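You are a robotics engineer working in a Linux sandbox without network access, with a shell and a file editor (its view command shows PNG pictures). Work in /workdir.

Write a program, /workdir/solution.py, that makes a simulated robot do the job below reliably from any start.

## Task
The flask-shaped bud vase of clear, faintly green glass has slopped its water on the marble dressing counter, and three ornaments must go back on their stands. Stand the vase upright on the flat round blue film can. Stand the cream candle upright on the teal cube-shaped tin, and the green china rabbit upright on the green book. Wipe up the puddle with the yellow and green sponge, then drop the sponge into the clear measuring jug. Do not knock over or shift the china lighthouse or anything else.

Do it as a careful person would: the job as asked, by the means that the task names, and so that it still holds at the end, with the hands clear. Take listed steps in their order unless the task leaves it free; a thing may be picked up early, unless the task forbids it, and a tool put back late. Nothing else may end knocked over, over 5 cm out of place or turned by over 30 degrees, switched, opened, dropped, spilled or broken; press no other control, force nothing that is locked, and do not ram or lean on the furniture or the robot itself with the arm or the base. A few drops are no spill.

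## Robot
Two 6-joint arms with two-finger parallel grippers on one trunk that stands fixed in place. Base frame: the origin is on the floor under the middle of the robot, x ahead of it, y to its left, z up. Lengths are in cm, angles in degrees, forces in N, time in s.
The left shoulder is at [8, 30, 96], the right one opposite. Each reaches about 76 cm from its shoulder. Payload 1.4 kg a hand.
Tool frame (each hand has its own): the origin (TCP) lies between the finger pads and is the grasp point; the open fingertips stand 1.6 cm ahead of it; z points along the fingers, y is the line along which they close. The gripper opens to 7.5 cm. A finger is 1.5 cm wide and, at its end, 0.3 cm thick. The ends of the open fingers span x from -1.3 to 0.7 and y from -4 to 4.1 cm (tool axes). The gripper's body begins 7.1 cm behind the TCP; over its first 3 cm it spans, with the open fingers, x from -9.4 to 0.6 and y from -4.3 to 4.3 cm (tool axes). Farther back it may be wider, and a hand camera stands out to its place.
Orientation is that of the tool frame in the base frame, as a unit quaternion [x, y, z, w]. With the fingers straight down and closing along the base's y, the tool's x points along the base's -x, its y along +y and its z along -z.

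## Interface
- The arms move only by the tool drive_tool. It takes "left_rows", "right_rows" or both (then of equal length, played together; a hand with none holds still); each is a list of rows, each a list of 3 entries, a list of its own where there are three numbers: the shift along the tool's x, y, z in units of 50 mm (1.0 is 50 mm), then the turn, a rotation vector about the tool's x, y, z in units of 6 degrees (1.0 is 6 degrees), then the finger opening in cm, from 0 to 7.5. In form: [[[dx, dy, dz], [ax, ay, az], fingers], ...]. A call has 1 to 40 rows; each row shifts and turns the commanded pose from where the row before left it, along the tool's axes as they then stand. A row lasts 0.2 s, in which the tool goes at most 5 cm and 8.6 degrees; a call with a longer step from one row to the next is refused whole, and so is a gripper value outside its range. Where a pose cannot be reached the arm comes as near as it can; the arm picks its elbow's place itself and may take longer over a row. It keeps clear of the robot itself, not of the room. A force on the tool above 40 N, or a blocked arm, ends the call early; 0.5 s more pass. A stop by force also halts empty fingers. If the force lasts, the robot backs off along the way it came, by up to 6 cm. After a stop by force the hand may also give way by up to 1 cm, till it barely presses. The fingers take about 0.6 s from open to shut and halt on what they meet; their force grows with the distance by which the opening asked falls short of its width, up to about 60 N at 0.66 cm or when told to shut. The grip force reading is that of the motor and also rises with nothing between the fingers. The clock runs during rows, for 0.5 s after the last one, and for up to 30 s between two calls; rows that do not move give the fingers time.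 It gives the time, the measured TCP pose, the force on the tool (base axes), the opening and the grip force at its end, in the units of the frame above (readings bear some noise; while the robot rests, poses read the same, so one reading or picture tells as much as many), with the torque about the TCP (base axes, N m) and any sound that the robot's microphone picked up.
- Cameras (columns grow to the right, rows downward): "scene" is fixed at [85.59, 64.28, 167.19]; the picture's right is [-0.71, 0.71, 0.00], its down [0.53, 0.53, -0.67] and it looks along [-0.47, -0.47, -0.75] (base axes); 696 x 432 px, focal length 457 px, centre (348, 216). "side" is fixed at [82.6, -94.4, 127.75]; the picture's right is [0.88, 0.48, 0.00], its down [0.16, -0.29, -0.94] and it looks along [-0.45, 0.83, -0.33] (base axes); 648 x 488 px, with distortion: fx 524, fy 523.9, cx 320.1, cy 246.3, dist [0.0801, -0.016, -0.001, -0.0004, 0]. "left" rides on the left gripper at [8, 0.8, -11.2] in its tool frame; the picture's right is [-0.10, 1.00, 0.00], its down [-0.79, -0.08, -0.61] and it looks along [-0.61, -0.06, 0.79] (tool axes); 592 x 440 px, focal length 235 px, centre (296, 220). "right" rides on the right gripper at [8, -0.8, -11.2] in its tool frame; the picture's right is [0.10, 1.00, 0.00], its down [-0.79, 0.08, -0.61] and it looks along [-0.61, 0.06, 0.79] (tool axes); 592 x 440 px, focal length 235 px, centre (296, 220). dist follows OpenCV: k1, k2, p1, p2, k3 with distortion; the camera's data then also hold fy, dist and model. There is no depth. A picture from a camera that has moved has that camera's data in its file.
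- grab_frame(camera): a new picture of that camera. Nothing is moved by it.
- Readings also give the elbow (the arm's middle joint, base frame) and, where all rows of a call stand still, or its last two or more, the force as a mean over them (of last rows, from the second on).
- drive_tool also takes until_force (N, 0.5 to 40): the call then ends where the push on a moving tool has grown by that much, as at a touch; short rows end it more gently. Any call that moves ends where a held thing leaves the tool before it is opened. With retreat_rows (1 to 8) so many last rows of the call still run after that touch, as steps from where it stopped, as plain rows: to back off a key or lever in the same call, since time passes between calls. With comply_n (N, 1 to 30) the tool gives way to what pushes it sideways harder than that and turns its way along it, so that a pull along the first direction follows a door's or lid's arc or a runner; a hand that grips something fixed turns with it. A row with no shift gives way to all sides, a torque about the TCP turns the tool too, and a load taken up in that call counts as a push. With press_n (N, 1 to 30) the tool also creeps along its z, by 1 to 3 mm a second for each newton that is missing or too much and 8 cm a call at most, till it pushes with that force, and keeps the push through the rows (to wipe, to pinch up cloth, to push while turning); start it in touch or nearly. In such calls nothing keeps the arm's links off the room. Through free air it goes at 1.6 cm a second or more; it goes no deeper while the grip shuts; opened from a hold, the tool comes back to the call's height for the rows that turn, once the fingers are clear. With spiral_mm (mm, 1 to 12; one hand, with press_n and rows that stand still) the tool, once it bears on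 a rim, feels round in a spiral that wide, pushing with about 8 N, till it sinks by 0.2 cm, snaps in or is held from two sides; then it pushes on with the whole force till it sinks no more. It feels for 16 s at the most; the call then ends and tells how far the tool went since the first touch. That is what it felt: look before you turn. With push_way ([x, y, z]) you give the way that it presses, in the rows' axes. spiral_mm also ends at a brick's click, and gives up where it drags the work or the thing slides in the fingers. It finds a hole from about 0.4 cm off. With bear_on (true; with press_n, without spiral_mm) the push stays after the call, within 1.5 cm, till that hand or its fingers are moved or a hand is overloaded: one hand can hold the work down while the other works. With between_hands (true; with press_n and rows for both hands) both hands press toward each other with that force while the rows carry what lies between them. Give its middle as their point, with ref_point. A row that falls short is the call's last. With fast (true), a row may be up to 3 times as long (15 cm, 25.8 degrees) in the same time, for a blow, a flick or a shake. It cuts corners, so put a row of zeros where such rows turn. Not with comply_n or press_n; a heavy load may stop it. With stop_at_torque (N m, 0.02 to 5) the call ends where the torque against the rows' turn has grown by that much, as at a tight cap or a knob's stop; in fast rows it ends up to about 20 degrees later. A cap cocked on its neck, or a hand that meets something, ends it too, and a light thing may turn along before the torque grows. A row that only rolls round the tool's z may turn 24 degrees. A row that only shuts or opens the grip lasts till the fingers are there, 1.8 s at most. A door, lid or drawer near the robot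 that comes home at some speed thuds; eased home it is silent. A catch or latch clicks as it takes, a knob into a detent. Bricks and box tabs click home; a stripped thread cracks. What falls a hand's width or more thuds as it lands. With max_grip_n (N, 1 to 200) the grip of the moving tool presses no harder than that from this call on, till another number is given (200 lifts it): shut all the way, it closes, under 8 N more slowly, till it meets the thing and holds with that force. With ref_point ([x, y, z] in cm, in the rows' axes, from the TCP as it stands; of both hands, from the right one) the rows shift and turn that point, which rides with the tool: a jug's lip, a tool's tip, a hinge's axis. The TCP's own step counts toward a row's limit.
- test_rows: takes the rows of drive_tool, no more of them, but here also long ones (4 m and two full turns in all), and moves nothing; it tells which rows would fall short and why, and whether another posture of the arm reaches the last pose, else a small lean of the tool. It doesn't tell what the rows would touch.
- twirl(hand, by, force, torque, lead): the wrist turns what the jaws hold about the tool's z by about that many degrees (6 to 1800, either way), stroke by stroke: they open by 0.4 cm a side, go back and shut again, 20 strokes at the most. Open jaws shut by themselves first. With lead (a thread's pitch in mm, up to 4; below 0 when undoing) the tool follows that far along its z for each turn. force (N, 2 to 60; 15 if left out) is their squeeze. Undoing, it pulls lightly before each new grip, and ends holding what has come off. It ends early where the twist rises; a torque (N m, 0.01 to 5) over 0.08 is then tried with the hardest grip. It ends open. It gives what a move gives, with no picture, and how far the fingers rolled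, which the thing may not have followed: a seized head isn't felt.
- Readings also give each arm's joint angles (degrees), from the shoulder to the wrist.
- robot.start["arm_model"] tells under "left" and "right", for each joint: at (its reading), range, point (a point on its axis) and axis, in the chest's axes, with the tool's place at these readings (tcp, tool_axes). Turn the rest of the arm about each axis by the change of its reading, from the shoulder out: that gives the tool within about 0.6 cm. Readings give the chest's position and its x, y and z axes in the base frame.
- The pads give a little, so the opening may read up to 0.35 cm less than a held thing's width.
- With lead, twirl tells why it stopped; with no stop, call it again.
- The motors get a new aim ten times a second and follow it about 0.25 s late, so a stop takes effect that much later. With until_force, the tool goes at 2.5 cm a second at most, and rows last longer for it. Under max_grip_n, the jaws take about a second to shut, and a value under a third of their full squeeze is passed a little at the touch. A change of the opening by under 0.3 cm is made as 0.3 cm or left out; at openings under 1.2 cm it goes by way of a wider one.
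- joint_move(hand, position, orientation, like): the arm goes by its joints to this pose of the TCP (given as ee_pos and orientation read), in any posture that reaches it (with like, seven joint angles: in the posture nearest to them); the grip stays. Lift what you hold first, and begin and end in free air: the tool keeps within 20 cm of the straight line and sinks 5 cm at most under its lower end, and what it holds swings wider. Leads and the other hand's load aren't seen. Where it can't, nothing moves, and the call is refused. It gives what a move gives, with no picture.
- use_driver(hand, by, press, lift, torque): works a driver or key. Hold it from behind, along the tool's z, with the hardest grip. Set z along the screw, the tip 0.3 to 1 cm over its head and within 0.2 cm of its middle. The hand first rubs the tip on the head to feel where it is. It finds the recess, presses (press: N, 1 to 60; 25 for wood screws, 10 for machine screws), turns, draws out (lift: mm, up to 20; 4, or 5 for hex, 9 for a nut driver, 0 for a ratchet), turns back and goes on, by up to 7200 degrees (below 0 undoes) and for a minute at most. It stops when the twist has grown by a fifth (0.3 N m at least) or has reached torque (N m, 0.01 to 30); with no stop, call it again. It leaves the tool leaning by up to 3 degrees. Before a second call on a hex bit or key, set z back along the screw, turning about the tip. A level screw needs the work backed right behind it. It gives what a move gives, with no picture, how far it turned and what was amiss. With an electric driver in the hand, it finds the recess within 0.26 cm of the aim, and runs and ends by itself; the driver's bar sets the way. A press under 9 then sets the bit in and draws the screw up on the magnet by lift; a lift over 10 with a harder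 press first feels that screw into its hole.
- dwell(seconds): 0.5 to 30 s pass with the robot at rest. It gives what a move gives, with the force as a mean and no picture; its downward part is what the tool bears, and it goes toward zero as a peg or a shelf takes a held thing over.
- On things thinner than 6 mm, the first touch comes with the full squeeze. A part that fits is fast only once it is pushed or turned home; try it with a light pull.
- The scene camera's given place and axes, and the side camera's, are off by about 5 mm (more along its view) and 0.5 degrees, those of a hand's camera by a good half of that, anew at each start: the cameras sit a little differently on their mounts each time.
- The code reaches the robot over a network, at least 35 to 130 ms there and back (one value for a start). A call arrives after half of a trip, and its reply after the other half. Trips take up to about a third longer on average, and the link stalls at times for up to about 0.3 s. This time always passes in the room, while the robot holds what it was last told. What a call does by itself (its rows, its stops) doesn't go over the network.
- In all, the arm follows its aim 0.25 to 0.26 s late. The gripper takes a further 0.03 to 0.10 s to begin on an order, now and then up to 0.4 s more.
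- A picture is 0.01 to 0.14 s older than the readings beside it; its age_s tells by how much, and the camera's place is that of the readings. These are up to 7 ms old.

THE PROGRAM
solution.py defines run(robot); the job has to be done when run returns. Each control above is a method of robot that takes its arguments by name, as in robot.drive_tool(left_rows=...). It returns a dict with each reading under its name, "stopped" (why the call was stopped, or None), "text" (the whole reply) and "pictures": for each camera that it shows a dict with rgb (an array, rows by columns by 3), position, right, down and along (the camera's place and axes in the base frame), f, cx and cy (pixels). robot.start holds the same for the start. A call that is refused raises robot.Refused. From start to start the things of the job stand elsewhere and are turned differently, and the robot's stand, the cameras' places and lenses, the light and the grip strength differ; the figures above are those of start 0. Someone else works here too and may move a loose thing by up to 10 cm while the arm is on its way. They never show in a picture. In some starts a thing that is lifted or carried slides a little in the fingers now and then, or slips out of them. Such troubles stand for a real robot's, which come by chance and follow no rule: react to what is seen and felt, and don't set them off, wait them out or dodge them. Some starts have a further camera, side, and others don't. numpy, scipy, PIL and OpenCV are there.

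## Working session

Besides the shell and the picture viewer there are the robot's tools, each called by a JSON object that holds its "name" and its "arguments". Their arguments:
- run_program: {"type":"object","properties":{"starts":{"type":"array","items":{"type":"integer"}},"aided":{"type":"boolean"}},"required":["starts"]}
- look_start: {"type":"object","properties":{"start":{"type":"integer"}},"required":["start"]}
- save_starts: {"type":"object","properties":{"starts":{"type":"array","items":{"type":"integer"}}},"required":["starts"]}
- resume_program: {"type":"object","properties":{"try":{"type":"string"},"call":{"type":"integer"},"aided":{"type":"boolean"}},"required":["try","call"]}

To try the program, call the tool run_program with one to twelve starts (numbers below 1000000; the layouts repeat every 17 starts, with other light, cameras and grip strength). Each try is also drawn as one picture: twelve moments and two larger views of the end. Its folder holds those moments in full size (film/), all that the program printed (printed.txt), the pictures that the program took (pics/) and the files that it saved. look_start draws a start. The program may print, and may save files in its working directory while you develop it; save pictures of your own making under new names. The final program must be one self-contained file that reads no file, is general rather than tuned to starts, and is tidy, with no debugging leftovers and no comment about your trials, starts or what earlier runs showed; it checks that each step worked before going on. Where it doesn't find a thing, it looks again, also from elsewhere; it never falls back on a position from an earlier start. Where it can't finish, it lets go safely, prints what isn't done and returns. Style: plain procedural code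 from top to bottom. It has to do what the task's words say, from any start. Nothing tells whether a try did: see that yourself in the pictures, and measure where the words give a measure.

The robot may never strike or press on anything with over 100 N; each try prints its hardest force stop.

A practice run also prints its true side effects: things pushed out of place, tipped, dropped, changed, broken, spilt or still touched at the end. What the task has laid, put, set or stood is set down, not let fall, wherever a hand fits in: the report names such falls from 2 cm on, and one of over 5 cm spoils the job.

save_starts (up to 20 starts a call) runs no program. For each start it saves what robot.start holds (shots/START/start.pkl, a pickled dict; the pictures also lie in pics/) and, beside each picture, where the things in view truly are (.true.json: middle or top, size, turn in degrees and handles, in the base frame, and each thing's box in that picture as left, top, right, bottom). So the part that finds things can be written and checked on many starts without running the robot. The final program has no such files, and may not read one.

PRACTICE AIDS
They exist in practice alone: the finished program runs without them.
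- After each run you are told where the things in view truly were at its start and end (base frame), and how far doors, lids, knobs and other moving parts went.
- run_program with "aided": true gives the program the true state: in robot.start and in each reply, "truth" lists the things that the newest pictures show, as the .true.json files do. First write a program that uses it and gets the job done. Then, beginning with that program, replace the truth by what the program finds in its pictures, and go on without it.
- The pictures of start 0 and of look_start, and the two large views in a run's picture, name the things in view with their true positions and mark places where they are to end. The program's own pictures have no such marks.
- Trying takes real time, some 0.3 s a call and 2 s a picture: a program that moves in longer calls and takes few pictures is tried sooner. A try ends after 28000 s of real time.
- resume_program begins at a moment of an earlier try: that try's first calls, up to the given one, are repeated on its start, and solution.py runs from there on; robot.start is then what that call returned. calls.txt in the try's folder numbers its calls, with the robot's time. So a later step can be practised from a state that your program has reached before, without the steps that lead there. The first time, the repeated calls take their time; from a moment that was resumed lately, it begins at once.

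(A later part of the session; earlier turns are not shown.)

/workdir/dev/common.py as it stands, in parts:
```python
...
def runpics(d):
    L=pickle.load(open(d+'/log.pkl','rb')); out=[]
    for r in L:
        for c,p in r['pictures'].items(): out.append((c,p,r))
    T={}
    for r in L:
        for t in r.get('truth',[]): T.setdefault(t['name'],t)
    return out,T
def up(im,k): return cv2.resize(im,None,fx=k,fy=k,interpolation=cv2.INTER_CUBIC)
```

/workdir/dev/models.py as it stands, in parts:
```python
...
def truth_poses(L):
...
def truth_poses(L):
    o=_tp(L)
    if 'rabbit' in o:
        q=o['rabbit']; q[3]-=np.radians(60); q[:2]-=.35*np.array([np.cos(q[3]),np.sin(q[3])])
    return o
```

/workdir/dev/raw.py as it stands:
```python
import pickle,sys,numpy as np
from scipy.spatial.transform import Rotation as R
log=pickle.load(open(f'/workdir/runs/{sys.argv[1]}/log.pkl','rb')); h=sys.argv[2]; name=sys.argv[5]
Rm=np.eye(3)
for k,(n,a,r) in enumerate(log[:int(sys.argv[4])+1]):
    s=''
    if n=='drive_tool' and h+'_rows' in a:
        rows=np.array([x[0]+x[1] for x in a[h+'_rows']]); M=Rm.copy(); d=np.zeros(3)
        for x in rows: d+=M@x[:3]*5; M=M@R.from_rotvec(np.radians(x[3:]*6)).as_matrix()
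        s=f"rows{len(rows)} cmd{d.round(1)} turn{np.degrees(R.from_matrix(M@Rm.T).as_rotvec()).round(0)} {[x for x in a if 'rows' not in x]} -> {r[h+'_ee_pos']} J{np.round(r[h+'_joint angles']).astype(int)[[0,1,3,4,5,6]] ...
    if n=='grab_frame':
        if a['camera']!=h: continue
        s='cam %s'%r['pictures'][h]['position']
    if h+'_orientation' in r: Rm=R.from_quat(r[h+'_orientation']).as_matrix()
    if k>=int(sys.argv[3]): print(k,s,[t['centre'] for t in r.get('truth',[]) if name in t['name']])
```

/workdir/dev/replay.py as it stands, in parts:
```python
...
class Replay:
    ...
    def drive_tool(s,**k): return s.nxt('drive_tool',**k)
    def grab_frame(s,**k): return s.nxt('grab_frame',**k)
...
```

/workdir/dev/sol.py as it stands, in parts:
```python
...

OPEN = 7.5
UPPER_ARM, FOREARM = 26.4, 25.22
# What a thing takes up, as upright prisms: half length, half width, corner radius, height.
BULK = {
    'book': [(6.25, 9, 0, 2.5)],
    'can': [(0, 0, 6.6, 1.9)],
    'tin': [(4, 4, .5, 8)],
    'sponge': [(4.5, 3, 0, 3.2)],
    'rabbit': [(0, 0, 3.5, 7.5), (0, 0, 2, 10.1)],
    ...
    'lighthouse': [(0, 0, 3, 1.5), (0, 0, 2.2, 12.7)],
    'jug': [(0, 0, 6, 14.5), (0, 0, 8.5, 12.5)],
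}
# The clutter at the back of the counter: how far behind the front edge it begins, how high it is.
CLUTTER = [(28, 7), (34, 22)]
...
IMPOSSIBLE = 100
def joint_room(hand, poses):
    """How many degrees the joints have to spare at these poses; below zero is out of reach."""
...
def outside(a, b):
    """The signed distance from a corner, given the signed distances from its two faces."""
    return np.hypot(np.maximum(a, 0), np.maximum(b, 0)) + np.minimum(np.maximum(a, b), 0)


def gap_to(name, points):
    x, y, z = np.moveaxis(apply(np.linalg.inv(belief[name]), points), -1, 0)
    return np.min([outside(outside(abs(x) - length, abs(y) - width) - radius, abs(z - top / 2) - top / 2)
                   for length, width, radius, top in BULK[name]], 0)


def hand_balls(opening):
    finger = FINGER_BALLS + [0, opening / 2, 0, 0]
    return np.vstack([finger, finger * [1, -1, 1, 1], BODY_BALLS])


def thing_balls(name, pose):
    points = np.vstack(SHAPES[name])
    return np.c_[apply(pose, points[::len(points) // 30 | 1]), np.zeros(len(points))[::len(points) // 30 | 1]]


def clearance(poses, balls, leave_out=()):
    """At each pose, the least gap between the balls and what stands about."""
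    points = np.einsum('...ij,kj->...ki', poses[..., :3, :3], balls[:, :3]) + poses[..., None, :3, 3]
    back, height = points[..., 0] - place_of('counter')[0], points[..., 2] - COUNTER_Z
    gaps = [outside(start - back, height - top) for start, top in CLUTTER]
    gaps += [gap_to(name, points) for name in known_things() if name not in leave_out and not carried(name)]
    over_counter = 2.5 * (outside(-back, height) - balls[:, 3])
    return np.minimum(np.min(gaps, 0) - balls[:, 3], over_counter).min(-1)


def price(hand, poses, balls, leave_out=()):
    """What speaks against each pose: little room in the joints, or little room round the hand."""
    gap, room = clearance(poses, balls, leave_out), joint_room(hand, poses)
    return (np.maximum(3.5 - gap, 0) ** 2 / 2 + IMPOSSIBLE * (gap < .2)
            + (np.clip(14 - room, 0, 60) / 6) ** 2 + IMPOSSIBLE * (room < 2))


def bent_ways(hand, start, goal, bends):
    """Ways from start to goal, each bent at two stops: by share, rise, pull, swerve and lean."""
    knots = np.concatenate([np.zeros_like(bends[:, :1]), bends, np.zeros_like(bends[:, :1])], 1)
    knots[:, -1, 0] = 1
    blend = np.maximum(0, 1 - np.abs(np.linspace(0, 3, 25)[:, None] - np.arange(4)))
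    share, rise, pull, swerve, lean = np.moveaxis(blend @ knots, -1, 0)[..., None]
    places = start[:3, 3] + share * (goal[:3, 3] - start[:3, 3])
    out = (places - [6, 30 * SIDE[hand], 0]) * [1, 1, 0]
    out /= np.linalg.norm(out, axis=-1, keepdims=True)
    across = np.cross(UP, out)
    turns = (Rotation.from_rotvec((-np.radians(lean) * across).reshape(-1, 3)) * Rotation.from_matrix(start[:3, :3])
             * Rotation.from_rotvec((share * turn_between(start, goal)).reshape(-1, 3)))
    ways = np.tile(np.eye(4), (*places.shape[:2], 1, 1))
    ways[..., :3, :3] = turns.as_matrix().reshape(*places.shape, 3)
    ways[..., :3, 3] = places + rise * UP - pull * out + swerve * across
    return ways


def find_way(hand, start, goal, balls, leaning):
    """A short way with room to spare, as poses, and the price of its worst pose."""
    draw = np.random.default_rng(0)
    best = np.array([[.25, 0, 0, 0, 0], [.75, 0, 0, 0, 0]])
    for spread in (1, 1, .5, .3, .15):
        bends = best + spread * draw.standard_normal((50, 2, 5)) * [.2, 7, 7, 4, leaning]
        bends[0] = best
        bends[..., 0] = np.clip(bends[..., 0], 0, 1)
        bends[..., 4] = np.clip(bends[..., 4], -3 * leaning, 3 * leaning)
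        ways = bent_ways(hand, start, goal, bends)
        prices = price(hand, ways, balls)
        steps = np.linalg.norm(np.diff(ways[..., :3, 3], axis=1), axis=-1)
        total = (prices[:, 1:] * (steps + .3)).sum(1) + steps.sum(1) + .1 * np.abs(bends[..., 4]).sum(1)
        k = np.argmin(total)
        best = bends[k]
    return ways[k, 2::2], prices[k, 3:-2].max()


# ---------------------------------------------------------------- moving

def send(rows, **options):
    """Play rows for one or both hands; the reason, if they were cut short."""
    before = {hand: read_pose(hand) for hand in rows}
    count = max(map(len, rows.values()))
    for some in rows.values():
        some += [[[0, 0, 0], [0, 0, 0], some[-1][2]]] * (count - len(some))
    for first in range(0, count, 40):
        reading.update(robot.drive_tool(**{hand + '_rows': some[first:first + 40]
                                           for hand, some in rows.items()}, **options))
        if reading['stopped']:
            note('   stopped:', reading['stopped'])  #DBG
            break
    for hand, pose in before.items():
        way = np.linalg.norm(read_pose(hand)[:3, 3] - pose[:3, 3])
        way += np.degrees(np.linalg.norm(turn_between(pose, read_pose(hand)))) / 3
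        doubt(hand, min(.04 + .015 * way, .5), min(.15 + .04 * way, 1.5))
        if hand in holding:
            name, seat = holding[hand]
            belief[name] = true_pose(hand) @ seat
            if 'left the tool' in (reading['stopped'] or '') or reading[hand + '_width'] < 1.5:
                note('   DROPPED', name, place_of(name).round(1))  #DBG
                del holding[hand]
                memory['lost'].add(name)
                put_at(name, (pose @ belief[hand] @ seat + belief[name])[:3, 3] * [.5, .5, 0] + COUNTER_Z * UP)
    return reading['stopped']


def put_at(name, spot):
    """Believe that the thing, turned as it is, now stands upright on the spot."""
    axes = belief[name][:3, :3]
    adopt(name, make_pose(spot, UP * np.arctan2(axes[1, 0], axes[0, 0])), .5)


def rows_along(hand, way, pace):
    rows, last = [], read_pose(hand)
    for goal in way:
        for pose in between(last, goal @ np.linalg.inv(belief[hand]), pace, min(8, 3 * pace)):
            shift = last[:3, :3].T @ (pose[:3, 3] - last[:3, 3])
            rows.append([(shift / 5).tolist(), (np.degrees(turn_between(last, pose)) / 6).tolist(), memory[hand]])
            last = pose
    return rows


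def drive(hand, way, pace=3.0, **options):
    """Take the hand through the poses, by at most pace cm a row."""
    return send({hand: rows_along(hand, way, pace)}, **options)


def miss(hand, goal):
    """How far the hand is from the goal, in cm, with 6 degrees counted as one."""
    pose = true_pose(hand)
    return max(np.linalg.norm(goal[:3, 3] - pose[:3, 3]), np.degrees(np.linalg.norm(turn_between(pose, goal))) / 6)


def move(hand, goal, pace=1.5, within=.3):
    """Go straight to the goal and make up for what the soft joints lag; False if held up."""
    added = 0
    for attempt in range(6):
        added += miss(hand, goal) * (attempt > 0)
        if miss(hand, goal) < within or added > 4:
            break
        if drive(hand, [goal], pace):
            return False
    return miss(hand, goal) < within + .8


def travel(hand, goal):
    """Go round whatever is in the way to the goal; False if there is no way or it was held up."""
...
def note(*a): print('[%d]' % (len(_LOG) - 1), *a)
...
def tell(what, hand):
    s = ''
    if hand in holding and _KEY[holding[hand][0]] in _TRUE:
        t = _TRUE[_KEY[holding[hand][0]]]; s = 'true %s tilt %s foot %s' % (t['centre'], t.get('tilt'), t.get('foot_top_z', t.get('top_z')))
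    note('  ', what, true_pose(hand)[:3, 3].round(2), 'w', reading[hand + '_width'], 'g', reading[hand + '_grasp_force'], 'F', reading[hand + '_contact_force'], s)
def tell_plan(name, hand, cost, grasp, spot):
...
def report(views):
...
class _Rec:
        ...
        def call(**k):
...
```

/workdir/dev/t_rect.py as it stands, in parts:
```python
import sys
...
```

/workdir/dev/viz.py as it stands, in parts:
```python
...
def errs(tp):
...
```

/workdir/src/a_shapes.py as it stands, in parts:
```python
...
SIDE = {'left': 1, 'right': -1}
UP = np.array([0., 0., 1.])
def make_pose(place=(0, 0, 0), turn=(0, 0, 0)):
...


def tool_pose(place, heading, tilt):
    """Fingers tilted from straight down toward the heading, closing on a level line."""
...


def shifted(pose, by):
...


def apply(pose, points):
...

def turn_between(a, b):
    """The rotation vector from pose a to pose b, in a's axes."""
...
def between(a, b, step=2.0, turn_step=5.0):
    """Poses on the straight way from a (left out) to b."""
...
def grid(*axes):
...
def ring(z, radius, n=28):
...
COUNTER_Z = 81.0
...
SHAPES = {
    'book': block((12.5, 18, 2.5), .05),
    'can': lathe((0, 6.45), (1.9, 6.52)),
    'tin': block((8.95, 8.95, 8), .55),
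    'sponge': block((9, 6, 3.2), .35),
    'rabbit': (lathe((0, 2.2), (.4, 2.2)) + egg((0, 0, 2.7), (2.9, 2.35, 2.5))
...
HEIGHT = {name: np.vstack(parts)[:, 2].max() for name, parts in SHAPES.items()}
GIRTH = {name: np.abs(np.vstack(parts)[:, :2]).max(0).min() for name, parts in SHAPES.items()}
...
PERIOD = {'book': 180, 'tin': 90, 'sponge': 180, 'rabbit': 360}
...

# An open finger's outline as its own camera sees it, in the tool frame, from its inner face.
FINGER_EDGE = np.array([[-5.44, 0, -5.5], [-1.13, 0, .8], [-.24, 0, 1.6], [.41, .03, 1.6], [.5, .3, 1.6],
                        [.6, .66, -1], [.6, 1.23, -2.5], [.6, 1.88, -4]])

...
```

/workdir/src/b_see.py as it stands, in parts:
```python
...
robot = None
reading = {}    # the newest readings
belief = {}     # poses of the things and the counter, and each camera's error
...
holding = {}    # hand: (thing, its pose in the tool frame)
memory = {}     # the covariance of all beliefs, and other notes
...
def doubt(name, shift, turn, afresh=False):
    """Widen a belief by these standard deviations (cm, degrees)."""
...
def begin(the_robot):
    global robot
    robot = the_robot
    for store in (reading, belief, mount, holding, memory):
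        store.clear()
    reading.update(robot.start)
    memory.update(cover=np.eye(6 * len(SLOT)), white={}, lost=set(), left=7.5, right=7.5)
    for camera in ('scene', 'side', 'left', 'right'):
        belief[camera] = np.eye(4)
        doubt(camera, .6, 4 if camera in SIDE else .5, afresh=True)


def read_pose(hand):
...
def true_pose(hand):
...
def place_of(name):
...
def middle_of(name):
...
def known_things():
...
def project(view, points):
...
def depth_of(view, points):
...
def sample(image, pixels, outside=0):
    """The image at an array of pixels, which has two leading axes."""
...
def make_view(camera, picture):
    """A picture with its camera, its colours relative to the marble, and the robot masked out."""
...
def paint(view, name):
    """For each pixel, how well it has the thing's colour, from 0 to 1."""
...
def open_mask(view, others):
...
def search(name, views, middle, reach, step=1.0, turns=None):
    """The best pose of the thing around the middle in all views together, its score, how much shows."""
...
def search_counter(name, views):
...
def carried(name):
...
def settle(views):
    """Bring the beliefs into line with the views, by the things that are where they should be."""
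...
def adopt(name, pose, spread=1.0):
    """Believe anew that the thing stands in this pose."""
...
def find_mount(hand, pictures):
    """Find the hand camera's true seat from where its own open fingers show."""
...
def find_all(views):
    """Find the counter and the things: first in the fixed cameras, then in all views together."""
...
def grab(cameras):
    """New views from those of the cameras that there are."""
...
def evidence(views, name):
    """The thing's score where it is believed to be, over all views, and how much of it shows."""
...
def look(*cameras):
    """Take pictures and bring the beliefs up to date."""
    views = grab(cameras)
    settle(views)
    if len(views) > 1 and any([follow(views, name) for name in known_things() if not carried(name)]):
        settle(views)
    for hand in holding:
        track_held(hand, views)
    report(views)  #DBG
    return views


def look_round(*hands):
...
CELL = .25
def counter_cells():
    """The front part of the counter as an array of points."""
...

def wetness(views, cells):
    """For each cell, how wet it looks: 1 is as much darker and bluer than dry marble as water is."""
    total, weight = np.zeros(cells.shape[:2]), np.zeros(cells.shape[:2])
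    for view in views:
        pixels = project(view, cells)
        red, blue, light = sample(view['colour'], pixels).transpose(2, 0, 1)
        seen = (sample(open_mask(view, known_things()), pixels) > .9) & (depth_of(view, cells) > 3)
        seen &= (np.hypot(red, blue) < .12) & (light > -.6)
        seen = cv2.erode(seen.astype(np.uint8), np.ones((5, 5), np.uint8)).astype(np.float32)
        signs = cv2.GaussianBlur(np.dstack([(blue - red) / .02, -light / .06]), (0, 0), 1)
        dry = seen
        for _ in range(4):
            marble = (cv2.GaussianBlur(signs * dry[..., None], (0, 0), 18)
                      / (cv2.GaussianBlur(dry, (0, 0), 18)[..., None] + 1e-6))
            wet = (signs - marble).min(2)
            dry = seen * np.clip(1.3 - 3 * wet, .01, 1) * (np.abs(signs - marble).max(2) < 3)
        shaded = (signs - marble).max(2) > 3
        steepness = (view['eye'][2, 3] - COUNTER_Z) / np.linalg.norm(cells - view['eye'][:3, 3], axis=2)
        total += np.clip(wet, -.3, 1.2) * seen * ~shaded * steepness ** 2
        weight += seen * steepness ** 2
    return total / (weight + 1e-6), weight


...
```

```bash
cd /workdir
python3 - <<'E'
p='/workdir/src/c_move.py'; s=open(p).read()
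s=s.replace("""    'jug': [(0, 0, 6, 14.5), (0, 0, 8.5, 12.5)],
}""","""    'jug': [(0, 0, 6, 14.5)],
}
JUG_HANDLE = (0, 0, 10.2, 12.5)     # it is hard to see, so it is taken to be on any side""")
i=s.index('def gap_to('); j=s.index('def hand_balls')
s=s[:i]+'''def gap_to(name, points, prisms=None):
    x, y, z = np.moveaxis(apply(np.linalg.inv(belief[name]), points), -1, 0)
    return np.min([outside(outside(abs(x) - length, abs(y) - width) - radius, abs(z - top / 2) - top / 2)
                   for length, width, radius, top in prisms or BULK[name]], 0)


'''+s[j:]
i=s.index('def thing_balls('); j=s.index('def bent_ways')
s=s[:i]+'''def thing_balls(name, pose):
    points = np.vstack(SHAPES[name])
    points = points[::len(points) // 30 | 1]
    return np.c_[apply(pose, points), np.zeros(len(points))]


def clearance(poses, balls, leave_out=()):
    """At each pose, the least gap between the balls and what stands about."""
    points = np.einsum('...ij,kj->...ki', poses[..., :3, :3], balls[:, :3]) + poses[..., None, :3, 3]
    back, height, radius = points[..., 0] - place_of('counter')[0], points[..., 2] - COUNTER_Z, balls[:, 3]
    gaps = [outside(start - back, height - top) - radius for start, top in CLUTTER]
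    gaps += [gap_to(name, points) - radius for name in known_things()
             if name not in leave_out and not carried(name)]
    gaps.append(2.5 * (outside(-back, height) - radius))
    if 'jug' in belief:
        gaps.append(np.maximum(gap_to('jug', points, [JUG_HANDLE]) - radius, .6))
    return np.min(gaps, 0).min(-1)


def price(hand, poses, balls, leave_out=()):
    """What speaks against each pose: little room in the joints, or little room round the hand."""
    gap, room = clearance(poses, balls, leave_out), joint_room(hand, poses)
    return (np.maximum(3.5 - gap, 0) ** 2 / 2 + IMPOSSIBLE * (gap < .2)
            + (np.clip(15 - room, 0, 60) / 6) ** 2 + IMPOSSIBLE * (room < 3))


'''+s[j:]
i=s.index('def find_way('); j=s.index('# ---------------------------------------------------------------- moving')
s=s[:i]+'''def find_way(hand, goal):
    """A short way with room to spare, or None. What is held stays upright, low and over the counter."""
    balls, leaning = hand_balls(reading[hand + '_width']), 12
    if hand in holding:
        balls, leaning = np.vstack([balls, thing_balls(*holding[hand])]), 3
    draw = np.random.default_rng(len(reading['text']))
    best = np.array([[.25, 0, 0, 0, 0], [.75, 0, 0, 0, 0]])
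    for spread in (1, 1, 1, .5, .3, .15):
        bends = best + spread * draw.standard_normal((50, 2, 5)) * [.2, 7, 7, 4, leaning]
        bends[0] = best
        bends[..., 0] = np.clip(bends[..., 0], 0, 1)
        bends[..., 4] = np.clip(bends[..., 4], -3 * leaning, 3 * leaning)
        ways = bent_ways(hand, true_pose(hand), goal, bends)
        prices = price(hand, ways, balls)
        if hand in holding:
            foot = (ways @ holding[hand][1])[..., :3, 3] - place_of('counter')
            prices += .1 * foot[..., 2] + np.clip(5 - foot[..., 0], 0, 6) ** 2 / 4
        steps = np.linalg.norm(np.diff(ways[..., :3, 3], axis=1), axis=-1)
        total = ((prices[:, 1:] + 1) * (steps + .3)).sum(1) + .1 * np.abs(bends[..., 4]).sum(1)
        k = np.argmin(total)
        best = bends[k]
    note('   way', hand, goal[:3, 3].round(1), 'worst %.1f' % prices[k, 4:].max())  #DBG
    return ways[k, 2::2] if prices[k, 4:].max() < IMPOSSIBLE else None


'''+s[j:]
i=s.index('def send(')
s=s[:i]+'''def put_at(name, spot):
    """Expect the thing, turned as it is, to stand upright on the spot; a look has to confirm it."""
    axes = belief[name][:3, :3]
    adopt(name, make_pose(spot, UP * np.arctan2(axes[1, 0], axes[0, 0])), .5)
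    memory['lost'].add(name)


def send(rows, **options):
    """Play rows for one or both hands. False if they were cut short."""
    before = {hand: read_pose(hand) for hand in rows}
    count = max(map(len, rows.values()))
    for some in rows.values():
        some += [[[0, 0, 0], [0, 0, 0], some[-1][2]]] * (count - len(some))
    for first in range(0, count, 40):
        reading.update(robot.drive_tool(**{hand + '_rows': some[first:first + 40]
                                           for hand, some in rows.items()}, **options))
        stopped, short = reading['stopped'] or '', 'out of reach' in reading['text']
        if stopped or short:
            note('   stopped:', stopped or 'FAIL out of reach')  #DBG
            break
    for hand, pose in before.items():
        way = np.linalg.norm(read_pose(hand)[:3, 3] - pose[:3, 3])
        way += np.degrees(np.linalg.norm(turn_between(pose, read_pose(hand)))) / 3
        doubt(hand, min(.04 + .015 * way, .5) + short, min(.15 + .04 * way, 1.5) + short)
        if hand in holding:
            name, seat = holding[hand]
            belief[name] = true_pose(hand) @ seat
            if 'left the tool' in stopped or reading[hand + '_width'] < 1.5:
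                note('   DROPPED', name, place_of(name).round(1))  #DBG
                del holding[hand]
                halfway = (pose @ belief[hand] @ seat + belief[name])[:2, 3] / 2
                put_at(name, [*halfway, COUNTER_Z])
    return not (stopped or short)


def rows_along(hand, way, pace):
    rows, last = [], read_pose(hand)
    for goal in way:
        for pose in between(last, goal @ np.linalg.inv(belief[hand]), pace, min(8, 3 * pace)):
            shift = last[:3, :3].T @ (pose[:3, 3] - last[:3, 3])
            turn = np.degrees(turn_between(last, pose))
            rows.append([(shift / 5).tolist(), (turn / 6).tolist(), memory['opening'][hand]])
            last = pose
    return rows


def drive(hand, way, pace, **options):
    """Take the hand through the poses, by at most pace cm a row."""
    return send({hand: rows_along(hand, way, pace)}, **options)


def miss(hand, goal):
    """How far the hand is from the goal, in cm, with 6 degrees counted as one."""
    pose = true_pose(hand)
    return max(np.linalg.norm(goal[:3, 3] - pose[:3, 3]), np.degrees(np.linalg.norm(turn_between(pose, goal))) / 6)


def move(hand, goal, pace=1.5, within=.3):
    """Go straight to the goal and make up for what the soft joints lag; False if held up."""
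    if joint_room(hand, goal) < -1:
        return False
    added = 0
    for attempt in range(6):
        added += miss(hand, goal) * (attempt > 0)
        if miss(hand, goal) < within or added > 4:
            break
        if not drive(hand, [goal], pace):
            return False
    return miss(hand, goal) < within + .8


def rise(hand, by):
    """Lift the hand, and draw it in as far as its reach asks."""
    pose = true_pose(hand)
    inward = ([6, 30 * SIDE[hand], 0] - pose[:3, 3]) * [1, 1, 0]
    goals = np.array([shifted(pose, by * UP + share * inward) for share in np.arange(0, .1, .02)])
    move(hand, goals[np.argmax(np.minimum(joint_room(hand, goals), 3))], 1, within=1.5)


def travel(hand, goal):
    """Go round whatever is in the way to the goal; False if there is no way or it was held up."""
    if miss(hand, goal) > 2:
        way = find_way(hand, goal)
        if way is None or not drive(hand, way, 2.5 if hand in holding else 3.5):
            return False
    return move(hand, goal, within=.8)


def set_fingers(hand, opening, **options):
    memory['opening'][hand] = opening
    send({hand: [[[0, 0, 0], [0, 0, 0], opening]] * 3}, **options)


def backed(pose, distance):
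    return pose @ make_pose([0, 0, -distance])
'''
s=s.replace("OPEN = 7.5\n","")
open(p,'w').write(s)

p='/workdir/src/a_shapes.py'; s=open(p).read()
s=s.replace("""

# An open finger's outline""","""
OPEN = 7.5
# An open finger's outline""")
open(p,'w').write(s)

p='/workdir/src/b_see.py'; s=open(p).read()
s=s.replace("lost=set(), left=7.5, right=7.5)","lost=set(), opening=dict.fromkeys(SIDE, OPEN))")
s=s.replace("""    views = grab(cameras)
    settle(views)
    if len(views)""","""    views = grab(cameras)
    for name in known_things():
        doubt(name, (.06, .06, 0), 0)
    settle(views)
    if len(views)""")
i=s.index('def wetness(')
s=s[:i]+'''def wetness(views, cells, scale):
    """For each cell, how wet it looks: 1 is as much darker and bluer as water is than the dry marble
    within about scale cm."""
    total, weight = np.zeros(cells.shape[:2]), np.zeros(cells.shape[:2])
    for view in views:
        pixels = project(view, cells)
        red, blue, light = sample(view['colour'], pixels).transpose(2, 0, 1)
        seen = (sample(open_mask(view, known_things()), pixels) > .9) & (depth_of(view, cells) > 3)
        seen &= (np.hypot(red, blue) < .12) & (light > -.6)
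        seen = cv2.erode(seen.astype(np.uint8), np.ones((5, 5), np.uint8)).astype(np.float32)
        signs = cv2.GaussianBlur(np.dstack([(blue - red) / .02, -light / .06]), (0, 0), 1)
        dry = seen
        for _ in range(4):
            excess = signs - (cv2.GaussianBlur(signs * dry[..., None], (0, 0), scale / CELL)
                              / (cv2.GaussianBlur(dry, (0, 0), scale / CELL)[..., None] + 1e-6))
            wet, in_shade = excess.min(2), excess.max(2) > 3
            dry = seen * np.clip(1.3 - 3 * wet, .01, 1) * ~in_shade
        steepness = (view['eye'][2, 3] - COUNTER_Z) / np.linalg.norm(cells - view['eye'][:3, 3], axis=2)
        total += np.clip(wet, -.3, 1.2) * seen * ~in_shade * steepness ** 2
        weight += seen * steepness ** 2
    for name in known_things():
        if place_of(name)[2] < COUNTER_Z + 1:
            total *= np.linalg.norm(cells - place_of(name), axis=2) > GIRTH[name] + min(2.5, HEIGHT[name] / 2)
    return total / (weight + 1e-6), weight > 0


def patches(mask):
    """The mask without its specks and thin lines."""
    return cv2.morphologyEx(mask.astype(np.uint8), cv2.MORPH_OPEN, np.ones((3, 3), np.uint8)) > 0


def widened(mask, by):
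    return cv2.distanceTransform((~mask).astype(np.uint8), cv2.DIST_L2, 3) * CELL < by


def find_puddle(views):
    """The puddle and the splashes next to it as a mask of cells, or None."""
    wet, _ = wetness(views, counter_cells(), 4.5)
    core = cv2.blur(wet, (21, 21))
    middle = np.unravel_index(core.argmax(), core.shape)
    mask = patches(wet > .45)
    _, labels = cv2.connectedComponents(widened(mask, 1).astype(np.uint8))
    mask &= labels == labels[middle]
    note('   puddle', counter_cells()[middle].round(1), 'core %.2f' % core.max(), 'area', mask.sum() * CELL ** 2)  #DBG
    return mask if core.max() > .4 and mask.any() else None


def water_left(views, puddle):
    """What is still wet in and round the puddle, and the share of the puddle that shows."""
    wet, seen = wetness(views, counter_cells(), 2.5)
    mask = patches(wet > .5) & widened(puddle, 4)
    note('   water left', mask.sum() * CELL ** 2, 'seen %.2f' % seen[puddle].mean())  #DBG
    return mask, seen[puddle].mean()
'''
open(p,'w').write(s)
E
cat > src/d_job.py <<'E'

# ---------------------------------------------------------------- looking about

def home_pose(hand):
    return tool_pose([26, 32 * SIDE[hand], 106], -10 * SIDE[hand], 22)


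def viewing_pose(hand, y):
    """A pose high over the counter's edge from which the hand's camera sees the counter at y."""
    return tool_pose([33, y, 108], (y - 30 * SIDE[hand]) * 1.2, 22)


def go_home(hand):
    for _ in range(3):
        if travel(hand, home_pose(hand)):
            break
        rise(hand, 3)


def survey():
    """Raise both hands over the counter's edge and find everything."""
    send({hand: rows_along(hand, [shifted(read_pose(hand), [-2, 0, 9])], 3) for hand in SIDE})
    send({hand: rows_along(hand, [viewing_pose(hand, 23 * SIDE[hand])], 3) for hand in SIDE})
    views = []
    for hand in SIDE:
        picture = robot.grab_frame(camera=hand)['pictures'][hand]
        find_mount(hand, [robot.start['pictures'][hand], picture])
        views.append(make_view(hand, picture))
    send({hand: rows_along(hand, [home_pose(hand)], 3) for hand in SIDE})
    views += grab(['scene', 'side'])
    find_all(views)
    memory['puddle'] = find_puddle(views)
    report(views)  #DBG


def unseen(names):
    return [name for name in names if name not in belief or name in memory['lost']]


def locate(*names):
    """Make sure of where these things are, if need be by looking again from other places."""
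    for left, right in ((30, -30), (10, -45), (45, -10), (20, -20)):
        if not unseen(names):
            break
        travel('left', viewing_pose('left', left))
        travel('right', viewing_pose('right', right))
        views = look_round(*SIDE)
        for name in SHAPES:
            if name not in belief:
                pose, score, _ = search_counter(name, views)
                note('   locate', name, '%.2f' % score, pose[:3, 3].round(1))  #DBG
                if score > .25:
                    adopt(name, pose)
        for hand in SIDE:
            go_home(hand)
    return not unseen(names)


# ---------------------------------------------------------------- taking a thing

# Per thing: height of the grasp, least and greatest width in the grip, squeeze in N, and how
# far the hand stands back from the grasp while its fingers are still clear of the thing.
HOLD = {'vase': (9, 2.4, 4.6, 25, 7.5), 'candle': (6.5, 4.4, 5.7, 25, 7.5),
        'rabbit': (3, 3.9, 5.9, 25, 9), 'sponge': (2.5, 2.5, 6.2, 10, 5)}
PAD_OFFSET = .5     # the pads' middle lies this far from the TCP, to the tool's -x
PALM = 6.3          # a held thing may reach this far back between the fingers


def grasps_of(name):
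    """The ways to hold the thing, as tool poses in its own frame, and a price for each."""
    headings = {'rabbit': grid([0, 180], [-24, -12, 0, 12, 24]).sum(1), 'sponge': [0, 180]}
    options = grid(headings.get(name, np.arange(0, 360, 10)), np.arange(0, 71, 7),
                   [0, -8, 8, -16, 16] if name in headings else [0])
    poses, prices = [], []
    for heading, tilt, lean in options:
        pose = tool_pose(UP * HOLD[name][0], heading, tilt) @ make_pose([PAD_OFFSET, 0, 0], [np.radians(lean), 0, 0])
        shallow = max(0, -PALM - apply(np.linalg.inv(pose), np.vstack(SHAPES[name]))[:, 2].min())
        askew = abs((heading + 90) % 180 - 90) if name in headings else 0
        slant = tilt / 12 if name == 'sponge' else (tilt - 30) / 22
        poses.append(backed(pose, shallow))
        prices.append(2 * shallow + (lean / 9) ** 2 + (askew / 20) ** 2 + slant ** 2)
    return np.array(poses), np.array(prices)


def setting_poses(pose, spot):
    """The poses in which a thing may stand on the spot, and a price for turning it so far."""
    spins = np.arange(-90, 91, 10)
    yaw = np.arctan2(pose[1, 0], pose[0, 0])
    return np.array([make_pose(spot, UP * (yaw + np.radians(spin))) for spin in spins]), (spins / 70) ** 2


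def price_at(hand, name, poses):
    """The price of the hand at these poses round the thing, backed off from it, and lifting it."""
    distance = HOLD[name][4]
    stages = [poses, backed(poses, distance / 2), backed(poses, distance + 3), shifted(poses, 4 * UP)]
    return np.max([price(hand, stage, hand_balls(OPEN), [name]) for stage in stages], 0)


def choose_grasp(name, pose, spot):
    """The least price for taking the thing from the pose to the spot, with its hand and grasp."""
    grasps, own_prices = grasps_of(name)
    goals, spin_prices = setting_poses(pose, spot)
    best = (np.inf, None, None)
    for hand in SIDE:
        prices = own_prices + price_at(hand, name, pose @ grasps)
        able = np.flatnonzero(prices < IMPOSSIBLE)
        if len(able):
            prices = prices[able] + (price_at(hand, name, goals @ grasps[able, None]) + spin_prices).min(1)
            if prices.min() < best[0]:
                best = (prices.min(), hand, grasps[able[prices.argmin()]])
    return best


def close_in(hand, name, grasp):
    """Bring the open fingers round the thing, looking on the way; False if it moves or is lost."""
    planned, distance = belief[name].copy(), HOLD[name][4]
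    if not travel(hand, backed(planned @ grasp, distance + 3)):
        return False
    for stop in (distance, distance / 2, 0, 0):
        doubt(name, (.3, .3, 0), (0, 0, 3 if name in PERIOD else 0))
        if stop == distance or evidence(look(hand), name)[0] < .35:
            look_round(hand)
        swung = np.degrees(np.linalg.norm(turn_between(planned, belief[name])))
        if name in memory['lost'] or np.linalg.norm(place_of(name) - planned[:3, 3]) > 2 or swung > 20:
            note('   abort: moved', (place_of(name) - planned[:3, 3]).round(1), 'swung %.0f' % swung)  #DBG
            return False
        goal = backed(belief[name] @ grasp, stop)
        off = apply(np.linalg.inv(goal), true_pose(hand)[:3, 3])
        if stop < distance and np.hypot(*off[:2]) > .6 and not move(hand, backed(goal, -off[2])):
            return False
        if not move(hand, goal):
            return False
    return True


def take(hand, name, grasp):
    """Grip the thing and lift it a little; False if that fails."""
    height, narrowest, widest, squeeze, _ = HOLD[name]
    if not close_in(hand, name, grasp):
        note('   FAIL close_in', name)  #DBG
        return False
    tell('before grip', hand)  #DBG
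    set_fingers(hand, 0, max_grip_n=squeeze)
    tell('gripped', hand)  #DBG
    if not narrowest < reading[hand + '_width'] < widest:
        note('   FAIL width', name)  #DBG
        return False
    seat = np.linalg.inv(true_pose(hand)) @ belief[name]
    seat[1, 3] -= apply(seat, UP * height)[1]
    holding[hand] = name, seat
    rise(hand, 3.5)
    tell('lifted', hand)  #DBG
    if hand in holding:
        look_round(hand)
    return hand in holding


def withdraw(hand, name):
    """Open the fingers and draw them back from the thing."""
    if memory['opening'][hand] < OPEN:
        set_fingers(hand, OPEN)
    if name in belief and gap_to(name, true_pose(hand)[:3, 3]) < 4:
        rear = apply(np.linalg.inv(true_pose(hand)) @ belief[name], np.vstack(SHAPES[name]))[:, 2].min()
        drive(hand, [backed(true_pose(hand), np.clip(4.5 - rear, 2, HOLD[name][4] + 3))], 1.5)


# ---------------------------------------------------------------- setting it down

def top_of(name):
    return apply(belief[name], UP * HEIGHT[name])


def holding_pose(hand, pose):
    """The hand's pose that puts the held thing in this pose."""
    return pose @ np.linalg.inv(holding[hand][1])


def bring_over(hand, where):
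    """Carry the held thing to just over the spot that where() gives, which may move meanwhile."""
    name = holding[hand][0]
    for _ in range(5):
        goals, spin_prices = setting_poses(belief[name], where())
        goal = goals[np.argmin(price_at(hand, name, holding_pose(hand, goals)) + spin_prices)]
        for height in (3.5, 1.6):
            pose = holding_pose(hand, shifted(goal, height * UP))
            arrived = travel(hand, pose) if height > 2 else move(hand, pose, 1, within=.5)
            tell('over', hand)  #DBG
            if hand not in holding:
                return False
            look_round(hand)
            if not arrived or np.linalg.norm(where() - goal[:3, 3]) > 1.5:
                break
            goal[:3, 3] = where()
        else:
            if np.linalg.norm((where() - place_of(name))[:2]) > .8:
                move(hand, shifted(true_pose(hand), (where() - place_of(name)) * [1, 1, 0]), 1, within=.5)
            return hand in holding
    return False


def lower(hand, level):
    """Lower the held thing till the surface at this level bears it and the hand hardly sinks."""
    name, stalled = holding[hand][0], 0
    for _ in range(25):
        gap = place_of(name)[2] - level
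        step = np.clip(gap, .6, 1.2)
        drive(hand, [shifted(true_pose(hand), -step * UP)], .6)
        tell('lower %.2f' % (place_of(name)[2] - level), hand)  #DBG
        new_gap = place_of(name)[2] - level
        stalled = stalled + step if gap - new_gap < step / 4 else 0
        if hand not in holding or new_gap < -.4 or stalled > (.5 if new_gap < .25 else 3):
            break


def let_go(hand, level):
    """Set the held thing down where it is, draw back and look at it."""
    name = holding[hand][0]
    lower(hand, level)
    if hand in holding:
        drive(hand, [shifted(true_pose(hand), .5 * UP)], .5)
        tell('eased', hand)  #DBG
        holding.pop(hand, None)
        put_at(name, [*place_of(name)[:2], level])
    withdraw(hand, name)
    look_round(hand)


def free_places(name):
    """Places on the front of the counter, and the room there from other things and the puddle."""
    spots = grid(np.arange(6, 20, 2) + place_of('counter')[0], np.arange(-44, 45, 2), [COUNTER_Z])
    room = [gap_to(other, spots + UP) for other in known_things() if other != name]
    if memory['puddle'] is not None:
        room.append(np.linalg.norm(spots[:, None] - counter_cells()[memory['puddle']], axis=2).min(1) + 2)
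    return spots, np.min(room, 0)


def put_aside(hand):
    """Set the held thing down on the nearest free part of the counter."""
    name = holding[hand][0]
    spots, room = free_places(name)
    spot = spots[np.argmin(np.linalg.norm(spots - place_of(name), axis=1) + 5 * np.maximum(8 - room, 0))]
    bring_over(hand, lambda: spot)
    if hand in holding:
        let_go(hand, COUNTER_Z)


# ---------------------------------------------------------------- the ornaments

STAND_OF = {'vase': 'can', 'candle': 'tin', 'rabbit': 'book'}


def is_on_stand(name):
    stand = STAND_OF[name]
    return not unseen([name]) and stand in belief and np.linalg.norm(place_of(name) - top_of(stand)) < 2.2


def relay_spot(name, goal):
    """A free spot where one hand can leave the thing for the other, and the price of both ways."""
    spots, room = free_places(name)
    merit = np.minimum(room, 9) - .15 * np.abs(spots[:, 1]) - .1 * spots[:, 0]
    best = (np.inf, None)
    for _ in range(6):
        spot = spots[merit.argmax()]
        there = shifted(belief[name], spot - place_of(name))
        cost = (choose_grasp(name, belief[name], spot)[0] + choose_grasp(name, there, goal)[0]
                + 3 * max(0, 6.5 - room[merit.argmax()]))
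        if cost < best[0]:
            best = (cost, spot)
        merit[np.linalg.norm(spots - spot, axis=1) < 4.5] = -np.inf
    return best


def stand_up(name):
    """Stand the ornament on its stand, with further tries till it is seen there."""
    stand = STAND_OF[name]
    for _ in range(7):
        if not locate(name, stand) or is_on_stand(name):
            return
        cost, hand, grasp = choose_grasp(name, belief[name], top_of(stand))
        relay_cost, spot = relay_spot(name, top_of(stand)) if cost > 12 else (np.inf, None)
        relay = relay_cost + 6 < cost
        if relay:
            cost, hand, grasp = choose_grasp(name, belief[name], spot)
        if cost > IMPOSSIBLE:
            note('FAIL no grasp', name)  #DBG
            return
        tell_plan(name, hand, cost, grasp, spot if relay else None)  #DBG
        if take(hand, name, grasp) and bring_over(hand, lambda: spot if relay else top_of(stand)):
            let_go(hand, COUNTER_Z if relay else top_of(stand)[2])
        elif hand in holding:
            put_aside(hand)
        withdraw(hand, name)
        go_home(hand)
        look_round(hand)


# ---------------------------------------------------------------- the sponge

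def wiping_way(hand, wet):
    """Poses of the sponge that take it to and fro over the wet points, clear of all else."""
    low, high = wet.min(0), wet.max(0)
    middle, half = (low + high) / 2, (high - low) / 2
    lanes = np.linspace(-1, 1, int(half[0] / 1.7) + 1) * max(half[0] - 1.5, 0) * (half[0] >= 1.7)
    stroke = np.linspace(-1, 1, 9) * max(half[1] + .5, 4)
    wanted = np.vstack([grid([x], stroke[::(-1) ** k], [0]) for k, x in enumerate(lanes)])
    shifts = grid(np.arange(-10, 10.1, .5), np.arange(-12, 12.1, .5), [0])
    best = (np.inf, None)
    for goal, spin_price in zip(*setting_poses(belief['sponge'], middle)):
        rim = apply(goal, grid([-4.5, -2, 2, 4.5], [-3, 0, 3], [1])) + shifts[:, None]
        room = np.min([gap_to(other, rim).min(1) for other in known_things() if other != 'sponge'], 0)
        free = (room > 1.2) & (middle[0] + shifts[:, 0] > place_of('counter')[0] + 4)
        chosen = shifts[(np.linalg.norm(wanted[:, None] - shifts, axis=2) + IMPOSSIBLE * ~free).argmin(1)]
        under = np.abs((wet[::3, None] - middle - chosen) @ goal[:3, :2]) < [3.7, 2.2]
        way = np.array([shifted(goal, shift) for shift in chosen])
        cost = (price(hand, holding_pose(hand, way), hand_balls(4.5)).max() + spin_price
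                + 60 * (1 - under.all(2).any(1).mean()))
        if cost < best[0]:
            best = (cost, way)
    note('   wipe cost %.1f' % best[0], middle.round(1), half.round(1), len(lanes))  #DBG
    return best[1] if best[0] < IMPOSSIBLE else None


def wipe(hand, wet):
    """Rub the held sponge over the wet points and back, lightly pressed down."""
    way = wiping_way(hand, wet)
    if way is None or not travel(hand, holding_pose(hand, shifted(way[0], 3 * UP))):
        return
    look_round(hand)
    way = wiping_way(hand, wet)
    if way is None or not travel(hand, holding_pose(hand, shifted(way[0], 1.5 * UP))):
        return
    lower(hand, COUNTER_Z + .3)
    tool, start = true_pose(hand), place_of('sponge').copy()
    for poses in (way, way[::-1]):
        if hand in holding:
            level = shifted(tool, UP * (true_pose(hand) - tool)[2, 3])
            drive(hand, [shifted(level, (pose[:3, 3] - start) * [1, 1, 0]) for pose in poses], 2,
                  press_n=3, push_way=(-tool[2, :3]).tolist())
            tell('wiped', hand)  #DBG
    if hand in holding:
        rise(hand, 4)


def wipe_dry(hand, puddle, aside):
    """Wipe, hold the sponge aside and look, till no water shows. True once it is dry."""
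    wet, other = puddle, 'right' if hand == 'left' else 'left'
    for _ in range(4):
        wipe(hand, counter_cells()[wet])
        if hand in holding:
            travel(hand, holding_pose(hand, aside))
        if hand not in holding:
            return False
        travel(other, viewing_pose(other, counter_cells()[puddle][:, 1].mean() + 14 * SIDE[other]))
        left_over, shown = water_left(look_round(*SIDE), puddle)
        go_home(other)
        if shown > .9:
            if left_over.sum() * CELL ** 2 < .7:
                return True
            wet = left_over
    return False


def dropping_pose(hand):
    """The hand's pose that holds the sponge end down in the mouth of the jug."""
    options = grid(np.arange(-60, 91, 10), np.arange(30, 81, 5))
    poses = np.array([tool_pose([0, 0, 0], *option) for option in options])
    corners = np.array([apply(pose @ holding[hand][1], SHAPES['sponge'][0]) for pose in poses])
    middles = corners.mean(1)
    poses[:, :3, 3] = top_of('jug') + 3 * UP - middles * [1, 1, 0]
    girth = np.linalg.norm((corners - middles[:, None])[..., :2], axis=2).max(1)
    prices = 3 * girth + sum(price(hand, shifted(poses, lift * UP), hand_balls(OPEN)) for lift in (0, 5))
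    note('   drop', options[prices.argmin()], 'price %.1f girth %.1f' % (prices.min(), girth[prices.argmin()]))  #DBG
    return poses[prices.argmin()]


def drop_in_jug(hand):
    """Let the held sponge fall into the jug from its mouth."""
    for _ in range(5):
        goal = dropping_pose(hand)
        for lift in (5, 3, 0):
            jug = place_of('jug').copy()
            arrived = travel(hand, shifted(goal, 5 * UP)) if lift == 5 else move(hand, shifted(goal, lift * UP), 1, .5)
            if hand not in holding:
                return
            views = look_round(hand)
            adopt('jug', search('jug', views, belief['jug'], (1.2, 1.2), .3)[0], .3)
            if not arrived or 'jug' in memory['lost'] or np.linalg.norm(place_of('jug') - jug) > 1.5:
                break
            off = (top_of('jug') - middle_of('sponge')) * [1, 1, 0]
            goal[:2, 3] = (true_pose(hand)[:3, 3] + off)[:2]
        else:
            tell('dropping %s' % off.round(1), hand)  #DBG
            del holding[hand]
            put_at('sponge', place_of('jug'))
            set_fingers(hand, OPEN)
            rise(hand, 5)
            return


def is_in_jug(views):
    """Whether the sponge's colours show within the jug, and not over its rim."""
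    inside, above = (apply(belief['jug'], np.vstack([ring(z, r, 12) for z in heights for r in (1, 2.5, 4)]))
                     for heights in ((2, 4, 6, 8), (16, 17)))
    filled = weight = 0
    for view in views:
        seen = open_mask(view, [name for name in known_things() if name not in ('jug', 'sponge')])
        colour = np.maximum(paint(view, 'sponge'), paint(view, 'vase'))
        filled += sample(colour * seen, project(view, inside[None])).mean()
        weight += sample(seen, project(view, inside[None])).mean()
    note('   in jug %.2f/%.2f' % (filled / max(weight, .3), weight))  #DBG
    return filled / max(weight, .3) > .15


def locate_puddle():
    for left, right in ((23, -23), (8, -30), (30, -5)):
        travel('left', viewing_pose('left', left))
        travel('right', viewing_pose('right', right))
        puddle = find_puddle(look_round(*SIDE))
        if puddle is not None:
            memory['puddle'] = puddle
            break
    go_home('right')
    return memory['puddle']


def clean_up():
    """Wipe up the puddle and drop the sponge in the jug; whether each was seen to be done."""
    puddle, dry, in_jug = locate_puddle(), False, False
    for _ in range(6):
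        if puddle is None or not locate('sponge', 'jug'):
            break
        cost, hand, grasp = choose_grasp('sponge', belief['sponge'], counter_cells()[puddle].mean(0))
        if cost > IMPOSSIBLE:
            note('FAIL no grasp for the sponge')  #DBG
            break
        tell_plan('sponge', hand, cost, grasp, None)  #DBG
        aside = shifted(belief['sponge'], 4 * UP)
        if take(hand, 'sponge', grasp):
            dry = dry or wipe_dry(hand, puddle, aside)
        if hand in holding:
            drop_in_jug(hand)
        if hand in holding:
            put_aside(hand)
        if np.linalg.norm(place_of('sponge') - place_of('jug')) > 1:
            withdraw(hand, 'sponge')
            go_home(hand)
            look_round(hand)
            continue
        go_home(hand)
        sponge = belief.pop('sponge')
        in_jug = is_in_jug(look_round(hand))
        if in_jug:
            break
        belief['sponge'] = sponge
    return dry, in_jug


def run(the_robot):
    begin(the_robot)
    survey()
    locate(*SHAPES)
    for name in STAND_OF:
        stand_up(name)
    dry, in_jug = clean_up()
    for hand in SIDE:
        go_home(hand)
    look_round(*SIDE)
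    undone = [f'the {name} is not seen on the {STAND_OF[name]}' for name in STAND_OF if not is_on_stand(name)]
    undone += ['the counter is not seen dry'] * (not dry) + ['the sponge is not seen in the jug'] * (not in_jug)
    print('Not done: ' + '; '.join(undone) if undone else 'All done.')
E
sh dev/build.sh; cp dev/sol.py solution.py; cd dev; cat > t.py <<'E'
import time, sys, types, pickle
from viz import *
import common as C
run='/workdir/runs/005_start1'
P,T=C.runpics(run); t=time.time()
begin(types.SimpleNamespace(start=P[0][2])); reading.update(P[4][2])
for h in SIDE: find_mount(h,[p for c,p,r in P[:6] if c==h])
views=[]
for c,p,r in P[4:8]: reading.update(r); views.append(make_view(c,p))
find_all(views); pud=memory['puddle']=find_puddle(views); water_left(views,pud); report(views)
from models import truth_poses
print(errs(truth_poses(T.values())))
cost,hand,g=choose_grasp('sponge',belief['sponge'],counter_cells()[pud].mean(0)); tell_plan('sponge',hand,cost,g,None)
holding[hand]='sponge',np.linalg.inv(g); t=time.time(); w=wiping_way(hand,counter_cells()[pud]); print(w[::4,:2,3].round(1).tolist()); dropping_pose(hand); print(time.time()-t); holding.clear()
print(relay_spot('vase',top_of('can')),time.time()-t, is_in_jug(views))
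for h in SIDE: print([ (y,joint_room(h,viewing_pose(h,y*SIDE[h])).round()) for y in (45,30,20,10,5,-5)], joint_room(h,home_pose(h)))
E
python3 t.py
```

```text
[-1]    puddle [49.8  8.7 81. ] core 0.72 area 55.5
[-1]    water left 26.6875 seen 1.00
[-1]   look leriscsi  book:0.9 can:0.9 tin:0.8 spon:0.9 rabb:0.6 vase:0.9 cand:0.6 ligh:0.5 jug:0.7 | [ 0.2 -0.1 -0.2] [ 0.6 -5.6  0.3]
[ 0.  -0.2] book 0.3/0 can 0.1 tin 0.1/0 spon 0.1/-1 rabb 0.2/0 vase 0.1 cand 0.1 ligh 0.2 jug 0.4
[-1] PLAN sponge left cost 4.9 heading 55 tilt 0 
[-1]    wipe cost 109.3 [50.6  9.1 81. ] [4.5 4.4 0. ] 3Traceback (most recent call last):
  File "/workdir/dev/t.py", line 14, in <module>
    holding[hand]='sponge',np.linalg.inv(g); t=time.time(); w=wiping_way(hand,counter_cells()[pud]); print(w[::4,:2,3].round(1).tolist()); dropping_pose(hand); print(time.time()-t); holding.clear()
                                                                                                           ~^^^^^^^^^^
TypeError: 'NoneType' object is not subscriptable
```

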